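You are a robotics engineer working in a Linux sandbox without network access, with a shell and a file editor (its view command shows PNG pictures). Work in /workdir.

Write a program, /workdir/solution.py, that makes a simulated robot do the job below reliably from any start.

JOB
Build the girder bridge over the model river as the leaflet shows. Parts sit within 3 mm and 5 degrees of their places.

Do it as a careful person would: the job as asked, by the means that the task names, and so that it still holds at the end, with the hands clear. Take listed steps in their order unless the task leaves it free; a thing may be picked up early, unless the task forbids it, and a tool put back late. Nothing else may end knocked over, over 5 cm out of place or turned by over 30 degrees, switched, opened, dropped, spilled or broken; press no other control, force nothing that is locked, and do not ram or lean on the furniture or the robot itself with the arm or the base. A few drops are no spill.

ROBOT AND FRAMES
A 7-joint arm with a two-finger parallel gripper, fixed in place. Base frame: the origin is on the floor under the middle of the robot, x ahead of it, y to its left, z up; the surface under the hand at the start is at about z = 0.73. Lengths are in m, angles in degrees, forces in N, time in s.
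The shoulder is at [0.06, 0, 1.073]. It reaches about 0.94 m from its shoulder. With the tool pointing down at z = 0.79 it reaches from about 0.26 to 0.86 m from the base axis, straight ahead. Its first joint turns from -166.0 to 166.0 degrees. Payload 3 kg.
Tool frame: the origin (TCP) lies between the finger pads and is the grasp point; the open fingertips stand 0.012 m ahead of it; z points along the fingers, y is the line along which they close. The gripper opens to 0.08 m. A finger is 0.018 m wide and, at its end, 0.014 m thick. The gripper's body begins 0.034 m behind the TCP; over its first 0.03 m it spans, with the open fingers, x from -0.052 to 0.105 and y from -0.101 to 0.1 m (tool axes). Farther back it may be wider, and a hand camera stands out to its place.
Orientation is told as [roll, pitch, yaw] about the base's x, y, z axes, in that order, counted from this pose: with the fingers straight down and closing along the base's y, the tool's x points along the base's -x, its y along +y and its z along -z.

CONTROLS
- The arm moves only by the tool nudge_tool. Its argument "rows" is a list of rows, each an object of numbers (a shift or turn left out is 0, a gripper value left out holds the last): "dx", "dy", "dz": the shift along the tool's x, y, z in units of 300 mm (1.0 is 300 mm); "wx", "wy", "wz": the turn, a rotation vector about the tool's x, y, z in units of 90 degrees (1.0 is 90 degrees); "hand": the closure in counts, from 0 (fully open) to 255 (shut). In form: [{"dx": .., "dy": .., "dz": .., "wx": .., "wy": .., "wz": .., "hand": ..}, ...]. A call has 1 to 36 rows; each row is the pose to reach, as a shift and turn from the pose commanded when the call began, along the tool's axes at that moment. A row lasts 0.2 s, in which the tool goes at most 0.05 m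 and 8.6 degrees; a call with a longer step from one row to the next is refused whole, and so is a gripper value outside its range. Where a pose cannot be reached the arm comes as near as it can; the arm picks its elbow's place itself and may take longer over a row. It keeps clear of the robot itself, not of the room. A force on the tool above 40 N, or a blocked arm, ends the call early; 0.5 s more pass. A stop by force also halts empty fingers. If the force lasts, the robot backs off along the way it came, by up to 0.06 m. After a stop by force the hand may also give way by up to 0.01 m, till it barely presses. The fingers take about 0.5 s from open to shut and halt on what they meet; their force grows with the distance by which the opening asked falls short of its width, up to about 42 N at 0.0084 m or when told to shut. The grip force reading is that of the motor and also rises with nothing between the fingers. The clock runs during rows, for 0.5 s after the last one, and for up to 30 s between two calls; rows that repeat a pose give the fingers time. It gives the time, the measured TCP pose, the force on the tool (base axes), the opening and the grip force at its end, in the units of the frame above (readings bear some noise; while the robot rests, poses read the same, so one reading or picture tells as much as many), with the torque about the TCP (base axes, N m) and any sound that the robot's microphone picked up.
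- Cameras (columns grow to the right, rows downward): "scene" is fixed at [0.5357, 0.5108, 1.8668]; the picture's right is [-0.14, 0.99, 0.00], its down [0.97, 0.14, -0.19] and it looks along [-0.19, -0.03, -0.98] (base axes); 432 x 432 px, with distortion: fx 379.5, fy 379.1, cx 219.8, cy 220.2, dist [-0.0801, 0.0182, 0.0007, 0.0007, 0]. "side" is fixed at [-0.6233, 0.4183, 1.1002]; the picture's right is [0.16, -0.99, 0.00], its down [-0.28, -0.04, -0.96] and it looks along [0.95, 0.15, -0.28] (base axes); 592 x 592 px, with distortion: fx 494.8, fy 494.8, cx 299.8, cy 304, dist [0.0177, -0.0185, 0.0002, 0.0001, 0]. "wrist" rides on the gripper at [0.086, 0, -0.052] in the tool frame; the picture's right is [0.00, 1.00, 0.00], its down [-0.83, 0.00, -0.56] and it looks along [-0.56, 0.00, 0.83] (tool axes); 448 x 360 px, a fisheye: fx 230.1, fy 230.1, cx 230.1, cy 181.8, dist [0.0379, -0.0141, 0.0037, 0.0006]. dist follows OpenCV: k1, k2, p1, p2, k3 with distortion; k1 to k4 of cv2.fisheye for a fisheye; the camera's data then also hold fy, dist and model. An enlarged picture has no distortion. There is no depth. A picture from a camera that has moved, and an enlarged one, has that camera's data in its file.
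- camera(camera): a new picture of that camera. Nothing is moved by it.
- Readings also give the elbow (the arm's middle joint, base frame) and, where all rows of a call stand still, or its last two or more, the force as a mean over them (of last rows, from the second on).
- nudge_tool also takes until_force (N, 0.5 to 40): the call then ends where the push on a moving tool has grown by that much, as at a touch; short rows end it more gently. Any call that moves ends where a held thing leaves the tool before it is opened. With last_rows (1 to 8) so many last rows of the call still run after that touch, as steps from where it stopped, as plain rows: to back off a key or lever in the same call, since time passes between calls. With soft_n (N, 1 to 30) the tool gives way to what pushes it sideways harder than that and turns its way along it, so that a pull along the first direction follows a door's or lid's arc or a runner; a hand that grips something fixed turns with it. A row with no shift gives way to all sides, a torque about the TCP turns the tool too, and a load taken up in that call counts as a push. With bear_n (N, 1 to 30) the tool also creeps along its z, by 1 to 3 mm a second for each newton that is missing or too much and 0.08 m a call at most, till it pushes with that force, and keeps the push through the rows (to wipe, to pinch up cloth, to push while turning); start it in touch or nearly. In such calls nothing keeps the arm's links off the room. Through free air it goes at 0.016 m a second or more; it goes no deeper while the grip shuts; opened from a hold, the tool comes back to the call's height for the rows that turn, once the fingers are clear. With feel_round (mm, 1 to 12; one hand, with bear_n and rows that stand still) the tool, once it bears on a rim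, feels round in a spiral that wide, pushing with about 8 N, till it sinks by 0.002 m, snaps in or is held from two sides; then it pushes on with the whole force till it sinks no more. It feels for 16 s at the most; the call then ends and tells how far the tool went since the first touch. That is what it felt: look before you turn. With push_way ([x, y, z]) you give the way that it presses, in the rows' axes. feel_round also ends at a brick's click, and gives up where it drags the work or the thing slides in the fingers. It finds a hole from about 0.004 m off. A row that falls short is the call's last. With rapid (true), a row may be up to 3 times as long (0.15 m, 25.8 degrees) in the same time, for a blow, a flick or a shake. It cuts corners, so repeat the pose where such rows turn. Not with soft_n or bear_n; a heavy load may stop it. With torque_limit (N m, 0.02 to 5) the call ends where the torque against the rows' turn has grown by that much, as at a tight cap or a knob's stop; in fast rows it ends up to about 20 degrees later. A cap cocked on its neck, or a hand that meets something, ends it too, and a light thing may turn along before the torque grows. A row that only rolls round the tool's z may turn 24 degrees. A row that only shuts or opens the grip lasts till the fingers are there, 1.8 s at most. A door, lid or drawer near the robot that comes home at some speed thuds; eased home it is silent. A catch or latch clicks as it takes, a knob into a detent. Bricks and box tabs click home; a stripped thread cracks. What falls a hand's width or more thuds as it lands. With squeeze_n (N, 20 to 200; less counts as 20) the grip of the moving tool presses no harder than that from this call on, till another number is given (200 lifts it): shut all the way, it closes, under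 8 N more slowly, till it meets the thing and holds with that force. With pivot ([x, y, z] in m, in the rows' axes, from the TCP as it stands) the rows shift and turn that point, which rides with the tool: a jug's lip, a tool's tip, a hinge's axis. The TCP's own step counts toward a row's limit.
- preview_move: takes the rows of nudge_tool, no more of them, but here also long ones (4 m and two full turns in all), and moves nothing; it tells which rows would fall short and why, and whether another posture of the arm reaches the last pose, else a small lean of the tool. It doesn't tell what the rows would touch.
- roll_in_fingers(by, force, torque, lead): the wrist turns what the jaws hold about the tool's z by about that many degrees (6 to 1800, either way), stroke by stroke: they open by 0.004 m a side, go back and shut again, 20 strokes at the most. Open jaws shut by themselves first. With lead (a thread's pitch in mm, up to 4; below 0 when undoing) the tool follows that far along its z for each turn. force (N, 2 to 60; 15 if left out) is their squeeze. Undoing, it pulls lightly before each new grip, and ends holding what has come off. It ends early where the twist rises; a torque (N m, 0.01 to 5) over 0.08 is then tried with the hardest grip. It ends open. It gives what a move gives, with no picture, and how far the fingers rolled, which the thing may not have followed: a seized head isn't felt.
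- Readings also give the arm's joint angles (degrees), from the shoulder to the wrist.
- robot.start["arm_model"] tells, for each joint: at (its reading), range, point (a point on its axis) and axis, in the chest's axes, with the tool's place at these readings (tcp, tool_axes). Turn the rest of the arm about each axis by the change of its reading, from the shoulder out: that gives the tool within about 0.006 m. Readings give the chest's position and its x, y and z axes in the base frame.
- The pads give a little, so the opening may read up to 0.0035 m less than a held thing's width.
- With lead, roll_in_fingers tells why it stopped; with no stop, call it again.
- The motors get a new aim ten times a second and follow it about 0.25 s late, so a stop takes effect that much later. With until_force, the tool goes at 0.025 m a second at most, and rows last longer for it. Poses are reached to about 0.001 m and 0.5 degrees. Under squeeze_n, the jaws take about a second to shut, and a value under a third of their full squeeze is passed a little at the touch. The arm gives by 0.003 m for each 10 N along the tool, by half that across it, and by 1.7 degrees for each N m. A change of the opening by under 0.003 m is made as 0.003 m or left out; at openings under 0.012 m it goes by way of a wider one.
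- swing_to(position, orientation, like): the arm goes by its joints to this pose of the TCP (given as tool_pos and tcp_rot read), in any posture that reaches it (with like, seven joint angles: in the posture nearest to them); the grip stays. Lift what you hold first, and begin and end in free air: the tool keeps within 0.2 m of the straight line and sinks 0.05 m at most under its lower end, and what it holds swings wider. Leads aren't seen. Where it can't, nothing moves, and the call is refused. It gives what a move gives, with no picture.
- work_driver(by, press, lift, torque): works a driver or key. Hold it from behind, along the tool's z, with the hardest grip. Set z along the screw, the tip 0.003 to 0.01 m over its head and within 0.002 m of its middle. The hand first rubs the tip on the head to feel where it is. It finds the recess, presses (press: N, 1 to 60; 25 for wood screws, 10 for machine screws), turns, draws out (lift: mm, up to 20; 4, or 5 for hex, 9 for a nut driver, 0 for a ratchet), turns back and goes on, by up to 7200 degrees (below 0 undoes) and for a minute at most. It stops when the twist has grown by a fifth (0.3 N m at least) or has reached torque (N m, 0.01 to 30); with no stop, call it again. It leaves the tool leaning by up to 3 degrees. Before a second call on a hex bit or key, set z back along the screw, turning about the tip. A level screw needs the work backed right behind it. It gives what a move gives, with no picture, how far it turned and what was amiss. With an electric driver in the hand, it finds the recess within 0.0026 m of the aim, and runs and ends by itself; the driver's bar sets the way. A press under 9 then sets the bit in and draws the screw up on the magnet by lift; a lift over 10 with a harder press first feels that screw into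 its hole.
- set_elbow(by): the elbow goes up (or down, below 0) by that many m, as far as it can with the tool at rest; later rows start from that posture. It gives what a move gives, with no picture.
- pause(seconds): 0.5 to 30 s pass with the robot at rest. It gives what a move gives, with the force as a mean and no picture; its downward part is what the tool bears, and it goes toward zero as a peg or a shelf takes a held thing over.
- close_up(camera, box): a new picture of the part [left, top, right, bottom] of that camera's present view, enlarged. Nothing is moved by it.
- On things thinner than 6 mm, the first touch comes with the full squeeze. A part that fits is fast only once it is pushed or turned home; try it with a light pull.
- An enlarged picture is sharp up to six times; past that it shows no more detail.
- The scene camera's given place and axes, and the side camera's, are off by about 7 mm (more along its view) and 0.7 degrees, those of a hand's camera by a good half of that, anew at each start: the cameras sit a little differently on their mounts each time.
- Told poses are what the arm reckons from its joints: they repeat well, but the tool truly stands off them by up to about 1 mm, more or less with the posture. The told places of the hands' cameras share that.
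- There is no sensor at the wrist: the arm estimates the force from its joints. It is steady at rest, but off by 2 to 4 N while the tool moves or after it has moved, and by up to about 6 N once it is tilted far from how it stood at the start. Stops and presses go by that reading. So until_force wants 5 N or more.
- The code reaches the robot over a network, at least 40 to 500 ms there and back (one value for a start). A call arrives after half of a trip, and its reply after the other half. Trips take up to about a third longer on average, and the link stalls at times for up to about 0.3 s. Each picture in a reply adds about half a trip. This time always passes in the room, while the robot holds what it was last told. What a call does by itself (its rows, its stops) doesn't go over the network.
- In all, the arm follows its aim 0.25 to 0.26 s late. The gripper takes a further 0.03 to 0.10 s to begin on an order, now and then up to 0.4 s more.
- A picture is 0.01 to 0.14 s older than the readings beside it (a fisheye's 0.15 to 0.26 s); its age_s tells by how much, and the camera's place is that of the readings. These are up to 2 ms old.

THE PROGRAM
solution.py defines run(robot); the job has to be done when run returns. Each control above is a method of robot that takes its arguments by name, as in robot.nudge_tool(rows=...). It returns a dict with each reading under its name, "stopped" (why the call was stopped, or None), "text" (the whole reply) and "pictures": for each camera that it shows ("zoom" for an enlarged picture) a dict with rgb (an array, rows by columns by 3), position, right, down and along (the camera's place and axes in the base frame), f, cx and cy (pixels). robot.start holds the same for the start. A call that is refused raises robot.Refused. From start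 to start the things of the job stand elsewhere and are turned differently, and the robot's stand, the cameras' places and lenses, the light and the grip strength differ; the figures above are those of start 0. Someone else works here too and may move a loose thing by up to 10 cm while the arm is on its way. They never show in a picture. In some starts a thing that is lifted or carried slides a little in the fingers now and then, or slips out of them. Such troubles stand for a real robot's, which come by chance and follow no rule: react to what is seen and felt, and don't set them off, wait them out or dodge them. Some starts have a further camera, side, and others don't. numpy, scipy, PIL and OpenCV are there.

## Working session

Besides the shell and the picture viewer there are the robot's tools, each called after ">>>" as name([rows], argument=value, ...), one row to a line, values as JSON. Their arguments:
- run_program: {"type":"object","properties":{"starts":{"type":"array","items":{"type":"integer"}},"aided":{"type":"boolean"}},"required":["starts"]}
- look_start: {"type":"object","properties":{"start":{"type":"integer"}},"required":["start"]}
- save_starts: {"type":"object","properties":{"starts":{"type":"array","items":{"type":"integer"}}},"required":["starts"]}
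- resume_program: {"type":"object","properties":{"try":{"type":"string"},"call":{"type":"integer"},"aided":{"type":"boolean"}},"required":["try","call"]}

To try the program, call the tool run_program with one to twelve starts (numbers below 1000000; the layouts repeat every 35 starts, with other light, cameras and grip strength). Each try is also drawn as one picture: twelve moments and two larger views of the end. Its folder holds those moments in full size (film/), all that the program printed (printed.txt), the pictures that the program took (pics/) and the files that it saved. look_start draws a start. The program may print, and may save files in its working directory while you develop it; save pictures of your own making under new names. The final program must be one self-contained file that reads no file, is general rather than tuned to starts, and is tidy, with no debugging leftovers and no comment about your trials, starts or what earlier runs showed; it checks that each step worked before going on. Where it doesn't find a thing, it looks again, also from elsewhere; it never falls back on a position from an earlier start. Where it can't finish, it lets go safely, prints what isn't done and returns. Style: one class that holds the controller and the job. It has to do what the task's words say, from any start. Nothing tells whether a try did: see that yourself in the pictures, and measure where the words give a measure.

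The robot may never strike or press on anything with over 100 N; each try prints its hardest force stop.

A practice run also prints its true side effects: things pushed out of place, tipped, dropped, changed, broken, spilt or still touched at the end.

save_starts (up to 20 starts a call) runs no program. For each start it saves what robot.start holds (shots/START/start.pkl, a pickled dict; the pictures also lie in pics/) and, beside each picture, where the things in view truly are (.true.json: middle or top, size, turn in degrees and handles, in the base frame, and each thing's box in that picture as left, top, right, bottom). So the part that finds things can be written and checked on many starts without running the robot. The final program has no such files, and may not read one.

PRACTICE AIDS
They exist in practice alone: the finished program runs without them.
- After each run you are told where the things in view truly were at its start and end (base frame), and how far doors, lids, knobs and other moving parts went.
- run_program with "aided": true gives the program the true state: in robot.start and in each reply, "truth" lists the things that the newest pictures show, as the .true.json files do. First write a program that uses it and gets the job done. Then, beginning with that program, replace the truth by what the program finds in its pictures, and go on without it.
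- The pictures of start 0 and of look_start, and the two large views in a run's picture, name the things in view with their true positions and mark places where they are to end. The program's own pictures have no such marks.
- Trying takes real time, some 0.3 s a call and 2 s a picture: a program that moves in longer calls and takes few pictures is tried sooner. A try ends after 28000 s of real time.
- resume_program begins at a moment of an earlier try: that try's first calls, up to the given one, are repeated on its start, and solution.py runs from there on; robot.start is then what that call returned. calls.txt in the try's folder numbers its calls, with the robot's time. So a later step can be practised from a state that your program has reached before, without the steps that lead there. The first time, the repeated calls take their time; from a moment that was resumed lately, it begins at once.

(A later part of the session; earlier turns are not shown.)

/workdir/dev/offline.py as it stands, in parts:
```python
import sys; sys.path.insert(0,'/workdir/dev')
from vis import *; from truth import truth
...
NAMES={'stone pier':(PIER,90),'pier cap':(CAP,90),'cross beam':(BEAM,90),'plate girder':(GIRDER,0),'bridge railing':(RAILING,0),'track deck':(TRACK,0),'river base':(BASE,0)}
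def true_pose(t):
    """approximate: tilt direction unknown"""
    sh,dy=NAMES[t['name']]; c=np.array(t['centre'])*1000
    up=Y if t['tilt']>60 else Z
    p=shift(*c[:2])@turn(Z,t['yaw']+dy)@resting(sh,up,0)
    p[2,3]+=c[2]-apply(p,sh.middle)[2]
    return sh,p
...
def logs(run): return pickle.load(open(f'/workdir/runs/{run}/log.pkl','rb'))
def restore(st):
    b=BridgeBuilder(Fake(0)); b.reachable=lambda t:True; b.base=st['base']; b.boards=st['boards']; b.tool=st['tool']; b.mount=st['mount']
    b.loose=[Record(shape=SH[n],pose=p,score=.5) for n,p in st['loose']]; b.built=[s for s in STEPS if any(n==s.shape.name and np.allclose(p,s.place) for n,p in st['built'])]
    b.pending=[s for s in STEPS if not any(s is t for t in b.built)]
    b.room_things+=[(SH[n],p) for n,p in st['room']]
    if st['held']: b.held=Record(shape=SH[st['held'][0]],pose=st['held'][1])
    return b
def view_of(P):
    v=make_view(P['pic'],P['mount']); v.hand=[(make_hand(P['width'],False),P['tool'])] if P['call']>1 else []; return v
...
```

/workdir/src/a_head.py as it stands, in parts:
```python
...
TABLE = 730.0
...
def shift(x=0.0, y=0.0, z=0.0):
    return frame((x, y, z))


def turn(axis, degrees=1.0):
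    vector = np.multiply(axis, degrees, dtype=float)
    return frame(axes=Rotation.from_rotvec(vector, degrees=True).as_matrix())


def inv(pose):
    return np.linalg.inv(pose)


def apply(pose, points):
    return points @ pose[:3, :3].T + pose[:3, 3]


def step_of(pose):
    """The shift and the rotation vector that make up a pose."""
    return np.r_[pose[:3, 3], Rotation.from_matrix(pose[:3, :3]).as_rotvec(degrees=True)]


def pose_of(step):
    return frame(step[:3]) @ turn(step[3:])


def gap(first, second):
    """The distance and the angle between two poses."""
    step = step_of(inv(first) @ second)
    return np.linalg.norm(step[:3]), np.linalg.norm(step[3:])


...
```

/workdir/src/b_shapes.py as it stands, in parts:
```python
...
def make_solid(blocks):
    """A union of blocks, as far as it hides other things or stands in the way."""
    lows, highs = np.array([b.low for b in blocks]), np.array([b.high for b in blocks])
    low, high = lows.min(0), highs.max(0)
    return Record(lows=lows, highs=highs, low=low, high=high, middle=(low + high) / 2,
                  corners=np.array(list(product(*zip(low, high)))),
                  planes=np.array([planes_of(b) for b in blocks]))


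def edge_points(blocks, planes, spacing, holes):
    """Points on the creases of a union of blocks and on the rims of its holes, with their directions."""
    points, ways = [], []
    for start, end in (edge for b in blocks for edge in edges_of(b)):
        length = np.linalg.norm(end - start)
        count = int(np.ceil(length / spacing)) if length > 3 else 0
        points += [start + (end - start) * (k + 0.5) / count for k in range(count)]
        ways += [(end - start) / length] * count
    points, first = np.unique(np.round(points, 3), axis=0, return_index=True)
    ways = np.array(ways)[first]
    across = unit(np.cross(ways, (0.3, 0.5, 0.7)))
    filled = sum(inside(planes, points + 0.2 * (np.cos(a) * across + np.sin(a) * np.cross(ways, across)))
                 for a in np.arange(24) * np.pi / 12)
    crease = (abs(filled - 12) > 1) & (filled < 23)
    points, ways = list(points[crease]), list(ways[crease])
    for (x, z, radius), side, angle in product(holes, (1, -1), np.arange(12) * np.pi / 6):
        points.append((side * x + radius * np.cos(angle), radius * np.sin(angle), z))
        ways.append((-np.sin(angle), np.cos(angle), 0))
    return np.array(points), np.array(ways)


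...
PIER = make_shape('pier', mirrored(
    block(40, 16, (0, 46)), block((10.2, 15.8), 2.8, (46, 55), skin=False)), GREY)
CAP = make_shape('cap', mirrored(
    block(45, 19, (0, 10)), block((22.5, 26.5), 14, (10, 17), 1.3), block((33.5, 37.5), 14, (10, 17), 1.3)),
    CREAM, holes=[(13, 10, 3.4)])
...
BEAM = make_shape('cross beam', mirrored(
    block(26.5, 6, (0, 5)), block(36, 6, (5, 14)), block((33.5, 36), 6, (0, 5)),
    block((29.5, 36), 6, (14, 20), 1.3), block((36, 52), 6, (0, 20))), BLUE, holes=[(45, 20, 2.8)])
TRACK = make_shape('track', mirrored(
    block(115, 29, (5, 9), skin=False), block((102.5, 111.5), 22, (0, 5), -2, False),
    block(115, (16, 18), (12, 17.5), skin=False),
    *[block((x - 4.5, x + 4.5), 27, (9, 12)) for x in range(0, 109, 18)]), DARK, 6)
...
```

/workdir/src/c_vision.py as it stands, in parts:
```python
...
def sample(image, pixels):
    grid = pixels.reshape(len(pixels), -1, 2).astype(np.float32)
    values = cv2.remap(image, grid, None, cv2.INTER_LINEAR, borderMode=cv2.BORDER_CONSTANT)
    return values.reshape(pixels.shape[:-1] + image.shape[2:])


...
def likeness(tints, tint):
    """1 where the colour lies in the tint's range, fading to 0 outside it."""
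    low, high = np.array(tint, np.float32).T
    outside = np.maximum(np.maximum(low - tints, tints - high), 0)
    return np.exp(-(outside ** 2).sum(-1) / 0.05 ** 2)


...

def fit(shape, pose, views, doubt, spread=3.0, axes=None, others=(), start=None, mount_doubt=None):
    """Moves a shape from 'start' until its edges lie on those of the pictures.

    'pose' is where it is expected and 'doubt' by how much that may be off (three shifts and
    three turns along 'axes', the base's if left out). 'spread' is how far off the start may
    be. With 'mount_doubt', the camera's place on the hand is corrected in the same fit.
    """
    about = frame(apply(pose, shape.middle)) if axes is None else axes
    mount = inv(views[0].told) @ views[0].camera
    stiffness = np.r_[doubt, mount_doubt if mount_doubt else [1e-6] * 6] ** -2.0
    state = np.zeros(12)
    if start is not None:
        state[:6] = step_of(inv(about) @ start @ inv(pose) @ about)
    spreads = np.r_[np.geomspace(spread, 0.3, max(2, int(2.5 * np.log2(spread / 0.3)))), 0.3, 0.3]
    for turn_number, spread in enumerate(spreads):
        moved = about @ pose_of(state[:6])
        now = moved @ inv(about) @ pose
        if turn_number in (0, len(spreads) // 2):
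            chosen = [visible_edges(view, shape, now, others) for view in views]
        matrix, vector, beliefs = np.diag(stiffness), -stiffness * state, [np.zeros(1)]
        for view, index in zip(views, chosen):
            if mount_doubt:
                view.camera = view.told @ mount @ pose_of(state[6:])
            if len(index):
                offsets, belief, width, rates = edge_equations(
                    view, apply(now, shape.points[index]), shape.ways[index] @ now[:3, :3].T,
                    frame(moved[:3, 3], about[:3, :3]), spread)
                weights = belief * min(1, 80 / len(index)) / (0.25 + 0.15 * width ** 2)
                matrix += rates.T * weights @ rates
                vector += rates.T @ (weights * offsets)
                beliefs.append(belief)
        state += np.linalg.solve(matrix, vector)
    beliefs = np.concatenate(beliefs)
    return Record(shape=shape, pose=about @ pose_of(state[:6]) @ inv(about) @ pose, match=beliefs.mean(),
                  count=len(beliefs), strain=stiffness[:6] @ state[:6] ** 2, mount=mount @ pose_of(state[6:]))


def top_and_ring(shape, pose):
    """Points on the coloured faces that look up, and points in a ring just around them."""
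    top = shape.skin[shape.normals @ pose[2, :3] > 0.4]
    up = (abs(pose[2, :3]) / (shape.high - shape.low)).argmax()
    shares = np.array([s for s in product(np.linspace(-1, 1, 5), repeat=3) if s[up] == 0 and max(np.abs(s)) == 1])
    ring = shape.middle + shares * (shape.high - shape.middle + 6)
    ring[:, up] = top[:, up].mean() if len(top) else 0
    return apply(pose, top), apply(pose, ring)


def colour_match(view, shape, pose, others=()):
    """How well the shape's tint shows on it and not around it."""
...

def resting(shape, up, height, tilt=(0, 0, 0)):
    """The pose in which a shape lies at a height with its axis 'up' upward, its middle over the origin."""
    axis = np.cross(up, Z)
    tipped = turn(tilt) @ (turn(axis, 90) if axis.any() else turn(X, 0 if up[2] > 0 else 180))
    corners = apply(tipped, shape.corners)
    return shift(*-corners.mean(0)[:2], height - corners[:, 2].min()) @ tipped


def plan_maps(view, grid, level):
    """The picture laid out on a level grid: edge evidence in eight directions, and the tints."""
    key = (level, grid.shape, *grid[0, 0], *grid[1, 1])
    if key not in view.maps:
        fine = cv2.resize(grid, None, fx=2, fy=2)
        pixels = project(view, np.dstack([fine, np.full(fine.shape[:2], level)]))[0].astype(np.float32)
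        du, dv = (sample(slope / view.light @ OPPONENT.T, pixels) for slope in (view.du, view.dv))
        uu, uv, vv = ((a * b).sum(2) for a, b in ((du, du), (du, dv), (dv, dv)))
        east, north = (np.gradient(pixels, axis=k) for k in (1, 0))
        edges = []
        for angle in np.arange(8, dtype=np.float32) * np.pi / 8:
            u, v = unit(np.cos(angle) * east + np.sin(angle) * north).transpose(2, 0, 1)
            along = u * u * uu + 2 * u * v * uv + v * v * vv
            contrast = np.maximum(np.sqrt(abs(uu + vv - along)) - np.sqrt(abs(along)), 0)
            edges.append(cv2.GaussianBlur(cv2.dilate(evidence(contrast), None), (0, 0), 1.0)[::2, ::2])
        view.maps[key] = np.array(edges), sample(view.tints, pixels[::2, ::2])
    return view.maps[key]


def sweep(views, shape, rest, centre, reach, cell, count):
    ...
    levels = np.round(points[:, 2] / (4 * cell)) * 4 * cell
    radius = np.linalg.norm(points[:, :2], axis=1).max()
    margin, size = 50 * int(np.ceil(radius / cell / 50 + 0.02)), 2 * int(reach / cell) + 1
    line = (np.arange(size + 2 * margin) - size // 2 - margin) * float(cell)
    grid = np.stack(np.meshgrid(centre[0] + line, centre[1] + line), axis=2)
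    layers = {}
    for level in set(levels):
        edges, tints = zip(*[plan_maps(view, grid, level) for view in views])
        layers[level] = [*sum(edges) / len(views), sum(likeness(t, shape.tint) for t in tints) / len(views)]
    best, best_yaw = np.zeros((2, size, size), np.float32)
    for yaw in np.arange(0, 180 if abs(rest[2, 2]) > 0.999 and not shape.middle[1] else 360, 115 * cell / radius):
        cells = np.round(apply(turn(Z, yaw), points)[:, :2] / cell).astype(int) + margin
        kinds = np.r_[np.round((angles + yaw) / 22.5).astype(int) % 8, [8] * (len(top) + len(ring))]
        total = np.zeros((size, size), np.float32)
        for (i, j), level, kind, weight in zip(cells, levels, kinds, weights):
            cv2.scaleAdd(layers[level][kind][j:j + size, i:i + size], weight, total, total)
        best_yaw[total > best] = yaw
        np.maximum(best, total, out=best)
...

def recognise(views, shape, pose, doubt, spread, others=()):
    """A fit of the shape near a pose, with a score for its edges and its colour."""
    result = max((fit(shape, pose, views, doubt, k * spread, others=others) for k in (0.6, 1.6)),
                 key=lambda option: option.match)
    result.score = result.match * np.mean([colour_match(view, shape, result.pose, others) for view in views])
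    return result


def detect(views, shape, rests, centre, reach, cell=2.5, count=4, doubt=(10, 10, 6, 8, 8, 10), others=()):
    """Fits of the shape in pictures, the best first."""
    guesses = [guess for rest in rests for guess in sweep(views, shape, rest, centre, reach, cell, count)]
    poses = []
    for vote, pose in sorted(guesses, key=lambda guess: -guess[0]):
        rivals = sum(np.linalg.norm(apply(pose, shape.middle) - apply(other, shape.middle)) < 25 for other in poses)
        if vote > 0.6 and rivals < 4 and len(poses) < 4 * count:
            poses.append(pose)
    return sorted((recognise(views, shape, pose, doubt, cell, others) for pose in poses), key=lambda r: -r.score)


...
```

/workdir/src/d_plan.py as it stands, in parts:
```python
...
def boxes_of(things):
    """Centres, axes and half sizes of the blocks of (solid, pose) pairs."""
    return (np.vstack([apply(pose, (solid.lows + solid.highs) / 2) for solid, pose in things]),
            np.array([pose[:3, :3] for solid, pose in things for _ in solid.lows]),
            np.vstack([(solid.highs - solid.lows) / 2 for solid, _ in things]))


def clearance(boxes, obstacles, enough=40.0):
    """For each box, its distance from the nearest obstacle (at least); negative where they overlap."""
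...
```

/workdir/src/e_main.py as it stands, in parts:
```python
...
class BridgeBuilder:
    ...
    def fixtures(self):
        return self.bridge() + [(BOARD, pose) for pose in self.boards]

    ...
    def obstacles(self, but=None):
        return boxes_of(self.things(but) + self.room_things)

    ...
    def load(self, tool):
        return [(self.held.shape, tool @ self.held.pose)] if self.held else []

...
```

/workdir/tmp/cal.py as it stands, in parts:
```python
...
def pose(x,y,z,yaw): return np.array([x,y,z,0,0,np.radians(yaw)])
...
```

View /workdir/tmp/a.png

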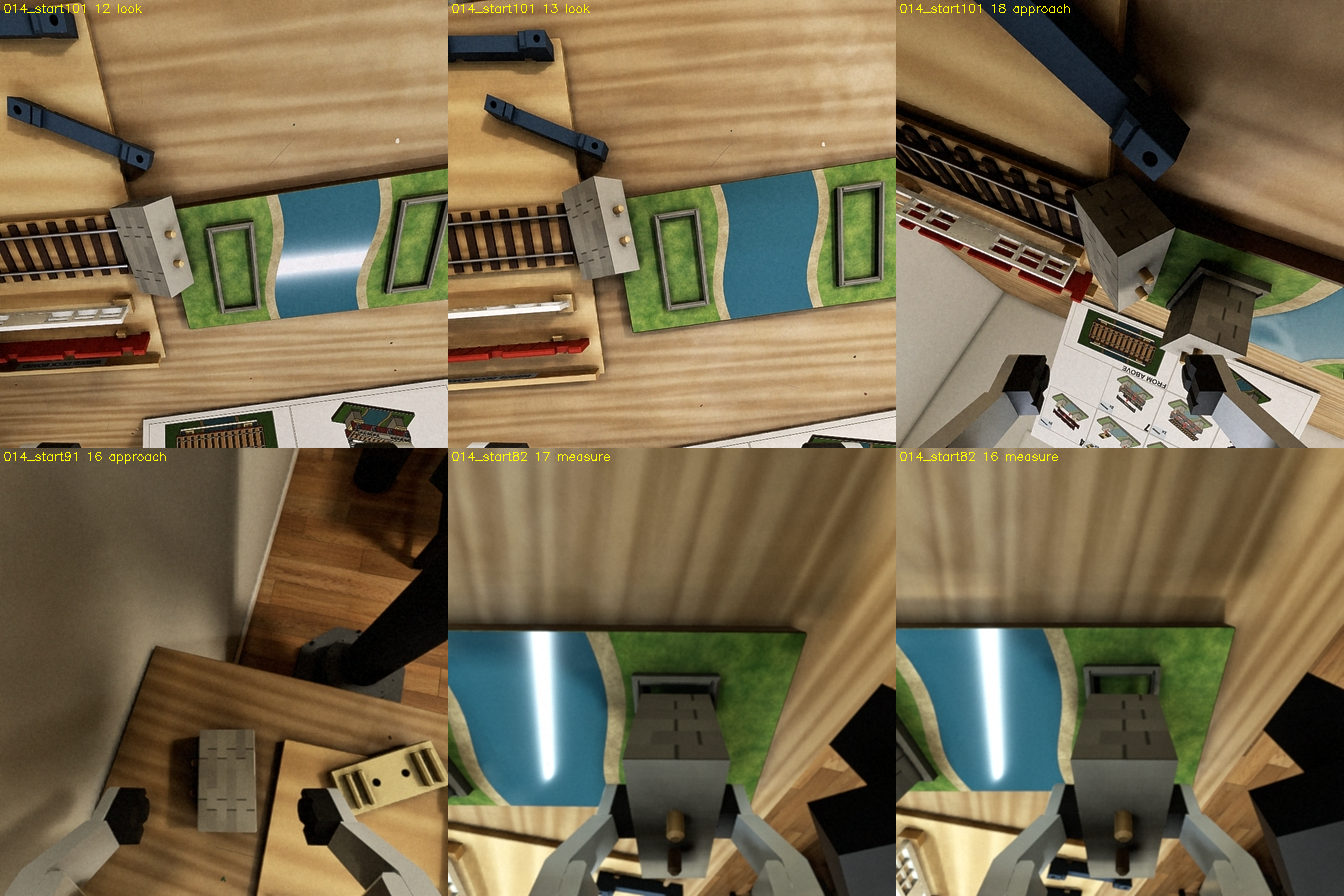

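```bash
cd /workdir && cat > dev/ed.py <<'E'
def sub(f,a,b):
    f='/workdir/'+(f if '/' in f else 'src/'+{'a':'a_head','b':'b_shapes','c':'c_vision','d':'d_plan','e':'e_main'}[f]+'.py'); s=open(f).read(); assert s.count(a)==1,(f,s.count(a),a); open(f,'w').write(s.replace(a,b))
def span(f,a,b,new):
    f='/workdir/'+(f if '/' in f else 'src/'+{'a':'a_head','b':'b_shapes','c':'c_vision','d':'d_plan','e':'e_main'}[f]+'.py'); s=open(f).read(); i=s.index(a); j=s.index(b,i+1) if b else len(s); open(f,'w').write(s[:i]+new+s[j:])
E
python - <<'E'
import sys; sys.path.insert(0,'/workdir/dev')
from ed import *
sub('b',"count = int(np.ceil(length / spacing)) if length > 3 else 0","count = int(np.ceil(length / spacing)) + (length < 6) if length > 3 else 0")
sub('c',"matrix, vector, beliefs = np.diag(stiffness), -stiffness * state, [np.zeros(1)]","matrix, vector, beliefs = np.diag(stiffness), -stiffness * state, [np.zeros(0)]")
span('c',"    beliefs = np.concatenate(beliefs)\n","def top_and_ring",'''    beliefs, kinds = np.concatenate(beliefs), abs(shape.ways[np.concatenate(chosen)]).argmax(1)
    merit = np.mean((np.bincount(kinds, beliefs, 3) + 0.8) / (np.bincount(kinds, minlength=3) + 2))
    return Record(shape=shape, pose=about @ pose_of(state[:6]) @ inv(about) @ pose, count=len(beliefs),
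                  match=beliefs.sum() / (len(beliefs) + 1), merit=merit, mount=mount @ pose_of(state[6:]))


def best_fit(shape, starts, views, doubt, axes=None, others=()):
    """The best of the fits from several starts, of which the first is the expected pose."""
    return max((fit(shape, start, views, doubt, 2, axes, others) for start in starts),
               key=lambda result: result.merit - 0.003 * sum(gap(result.pose, starts[0])))


''')
sub('c','''three turns along 'axes', the base's if left out). 'spread' is how far off the start may
    be. With 'mount_doubt', the camera's place on the hand is corrected in the same fit.
''','''three turns along 'axes', the base's if left out). 'spread' is how far off the start may
    be. With 'mount_doubt', the camera's place on the hand is corrected in the same fit.
    The result's match tells how well the edges show; its merit does so with the few edges
    across a long shape counting as much as the many along it.
''')
sub('c','''    """Moves a shape from 'start' until its edges lie on those of the pictures.

    'pose' is where''','''    """Moves a shape until its edges lie on those of the pictures.

    'pose' is where''')
sub('c',"how far off the start may\n    be.","how far to look for the\n    edges.")
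sub('c',"others=(), start=None, mount_doubt=None","others=(), mount_doubt=None")
sub('c','''    if start is not None:
        state[:6] = step_of(inv(about) @ start @ inv(pose) @ about)
''','')
span('c',"def resting(","def plan_maps",'''def resting(shape, roll, pitch, height):
    """The pose of a shape that is rolled and pitched, with its lowest point at a height over the origin."""
    tipped = turn(Y, pitch) @ turn(X, roll)
    return shift(*-apply(tipped, shape.middle)[:2], height - apply(tipped, shape.vertices)[..., 2].min()) @ tipped


''')
sub('b',"corners=np.array(list(product(*zip(low, high)))),","vertices=np.array([list(product(*zip(b.low, b.high))) for b in blocks]),")
sub('c',"view.maps[key] = np.array(edges), sample(view.tints, pixels[::2, ::2])","view.maps[key] = (255 * np.array(edges)).astype(np.uint8), sample(view.tints, pixels[::2, ::2]).astype(np.float16)")
sub('c','''        layers[level] = [*sum(edges) / len(views), sum(likeness(t, shape.tint) for t in tints) / len(views)]
''','''        colours = [likeness(tint.astype(np.float32), shape.tint) for tint in tints]
        layers[level] = [*np.mean(edges, axis=0, dtype=np.float32) / 255, np.mean(colours, axis=0)]
''')
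span('c',"def recognise(","def detect(",'''def recognise(views, shape, pose, doubt, spread, others=()):
    """A fit of the shape near a pose, with a score for its edges and its colour."""
    result = max((fit(shape, pose, views, doubt, k * spread, others=others) for k in (0.6, 1.6)),
                 key=lambda option: option.merit)
    result.colour = np.mean([colour_match(view, shape, result.pose, others) for view in views])
    result.score = result.match * result.colour
    return result


''')
sub('c','''            poses.append(pose)
    return sorted((recognise''','''            poses.append(pose)
    return sorted((recognise''')
E
cat > tmp/t4.py <<'E'
import sys,resource; sys.path.insert(0,'dev')
from offline import *
out=[]
for run in sys.argv[1:]:
    P,F=logs(run); ids=[i for i,p in enumerate(P) if p['where']=='survey_board']
    b=restore(P[ids[-1]]['state']); b.loose=[]
    for k,i in enumerate(ids):
        V=[view_of(P[j]) for j in (i-2,i-1)]; T=[true_pose(t) for j in (i-2,i-1,i) for t in P[j]['truth'] if t['name'] in NAMES]
        for sh in (PIER,CAP,BEAM,TRACK):
            rests=[resting(sh,r,p,TABLE+h) for r,p,h in ((0,0,6),(90,0,4),(12,0,1),(0,12,1))]
            seen=[]
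            for f in detect(V,sh,rests,apply(b.boards[k],-30*Y),260,others=b.fixtures()):
                m=apply(f.pose,sh.middle)
                if any(np.linalg.norm(m-s)<3 for s in seen): continue
                seen.append(m); d=min([np.linalg.norm(m-apply(p,sh.middle)) for s,p in T if s is sh]+[999])
                out.append((run,k,sh.name,d,f.match,f.merit,f.colour,clearance(boxes_of([(sh,f.pose)]),b.obstacles()).min(),f.count))
pickle.dump(out,open('tmp/c_'+sys.argv[1]+'.pkl','wb')); print(resource.getrusage(0).ru_maxrss//1024)
E
(python tmp/t4.py 014_start72 014_start78 014_start80 &  python tmp/t4.py 014_start82 014_start91 014_start101; wait) && python - <<'E'
import pickle,glob,numpy as np
O=sum([pickle.load(open(f,'rb')) for f in glob.glob('/workdir/tmp/c_*.pkl')],[])
for n in ('pier','cap','cross beam','track'):
    print(n,'true (d match merit colour gap)'); print('  ',' | '.join(f'{o[3]:.1f} {o[4]:.2f} {o[5]:.2f} {o[6]:.2f} {o[7]:.1f}' for o in sorted([o for o in O if o[2]==n and o[3]<4],key=lambda o:o[4]*o[6])[:6]), len([o for o in O if o[2]==n and o[3]<4]))
    print('  false',' | '.join(f'{o[3]:.0f} {o[4]:.2f} {o[5]:.2f} {o[6]:.2f} {o[7]:.1f}' for o in sorted([o for o in O if o[2]==n and o[3]>15 and abs(o[7])<5],key=lambda o:-o[5]*(.3+o[6]))[:6]))
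E
```

```text
pier true (d match merit colour gap)
    0
  false 
cap true (d match merit colour gap)
    0
  false 
cross beam true (d match merit colour gap)
    0
  false 
track true (d match merit colour gap)
    0
  false Traceback (most recent call last):
  File "/workdir/tmp/t4.py", line 8, in <module>
    V=[view_of(P[j]) for j in (i-2,i-1)]; T=[true_pose(t) for j in (i-2,i-1,i) for t in P[j]['truth'] if t['name'] in NAMES]
                                             ~~~~~~~~~^^^
  File "/workdir/dev/offline.py", line 9, in true_pose
    p=shift(*c[:2])@turn(Z,t['yaw']+dy)@resting(sh,up,0)
                                        ~~~~~~~^^^^^^^^^
TypeError: resting() missing 1 required positional argument: 'height'
Traceback (most recent call last):
  File "/workdir/tmp/t4.py", line 8, in <module>
    V=[view_of(P[j]) for j in (i-2,i-1)]; T=[true_pose(t) for j in (i-2,i-1,i) for t in P[j]['truth'] if t['name'] in NAMES]
                                             ~~~~~~~~~^^^
  File "/workdir/dev/offline.py", line 9, in true_pose
    p=shift(*c[:2])@turn(Z,t['yaw']+dy)@resting(sh,up,0)
                                        ~~~~~~~^^^^^^^^^
TypeError: resting() missing 1 required positional argument: 'height'
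```

```bash
cd /workdir && sed -i "s/resting(sh,up,0)/resting(sh,90*up[1],0,0)/" dev/offline.py && cat > tmp/t4s.py <<'E'
import pickle,glob,numpy as np
O=sum([pickle.load(open(f,'rb')) for f in glob.glob('/workdir/tmp/c_*.pkl')],[])
for n in ('pier','cap','cross beam','track'):
    print(n,'true (d match merit colour gap)'); print('  ',' | '.join(f'{o[3]:.1f} {o[4]:.2f} {o[5]:.2f} {o[6]:.2f} {o[7]:.1f}' for o in sorted([o for o in O if o[2]==n and o[3]<4],key=lambda o:o[4]*o[6])[:6]), len([o for o in O if o[2]==n and o[3]<4]))
    print('  false',' | '.join(f'{o[3]:.0f} {o[4]:.2f} {o[5]:.2f} {o[6]:.2f} {o[7]:.1f}' for o in sorted([o for o in O if o[2]==n and o[3]>15 and abs(o[7])<5],key=lambda o:-o[5]*(.3+o[6]))[:6]))
E
(python tmp/t4.py 014_start72 014_start78 014_start80 &  python tmp/t4.py 014_start82 014_start91 014_start101; wait) && python tmp/t4s.py
```

```text
385
375
pier true (d match merit colour gap)
   3.1 0.42 0.41 0.60 4.7 | 2.8 0.54 0.50 0.82 0.2 | 2.5 0.58 0.55 1.00 -1.4 | 2.4 0.65 0.62 0.94 2.0 | 1.2 0.65 0.62 0.94 -0.1 | 2.0 0.62 0.58 1.00 0.8 13
  false 16 0.38 0.36 0.66 -2.3 | 24 0.37 0.34 0.52 -1.3 | 29 0.30 0.28 0.71 -3.3 | 28 0.31 0.27 0.69 -2.3 | 27 0.26 0.24 0.81 1.4 | 24 0.35 0.31 0.57 -0.4
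cap true (d match merit colour gap)
   1.7 0.56 0.49 0.65 0.4 | 1.1 0.60 0.49 0.70 0.0 | 0.9 0.52 0.51 0.84 -3.2 | 0.8 0.60 0.52 0.76 0.3 | 1.8 0.63 0.53 0.81 -0.5 | 1.2 0.64 0.55 0.83 -1.2 11
  false 16 0.39 0.34 0.65 -1.8 | 17 0.41 0.33 0.59 -4.4 | 26 0.30 0.26 0.68 -0.3 | 60 0.29 0.25 0.62 -2.9 | 52 0.30 0.26 0.47 -4.0 | 63 0.22 0.19 0.61 -2.7
cross beam true (d match merit colour gap)
   4.0 0.37 0.28 0.65 -4.5 | 2.8 0.55 0.52 1.00 -1.7 | 2.3 0.60 0.51 1.00 -2.9 | 2.9 0.61 0.56 1.00 -3.5 | 1.5 0.64 0.60 0.97 0.7 | 1.8 0.64 0.59 1.00 0.5 26
  false 17 0.52 0.52 0.75 -0.6 | 17 0.52 0.51 0.75 -0.2 | 17 0.50 0.47 0.75 0.0 | 16 0.48 0.45 0.73 -1.2 | 18 0.45 0.45 0.72 -4.6 | 17 0.45 0.44 0.74 -3.3
track true (d match merit colour gap)
   2.9 0.62 0.54 0.92 -0.3 | 0.9 0.65 0.57 1.00 1.1 | 1.6 0.71 0.60 0.95 1.0 | 1.0 0.71 0.61 0.97 -0.3 | 0.9 0.70 0.61 1.00 -0.4 | 0.7 0.74 0.67 0.95 0.2 6
  false 18 0.70 0.57 0.89 0.0 | 17 0.66 0.55 0.89 1.0 | 36 0.63 0.56 0.84 -1.2 | 18 0.69 0.54 0.87 -0.1 | 18 0.65 0.51 0.92 0.2 | 19 0.65 0.51 0.90 -0.2
```

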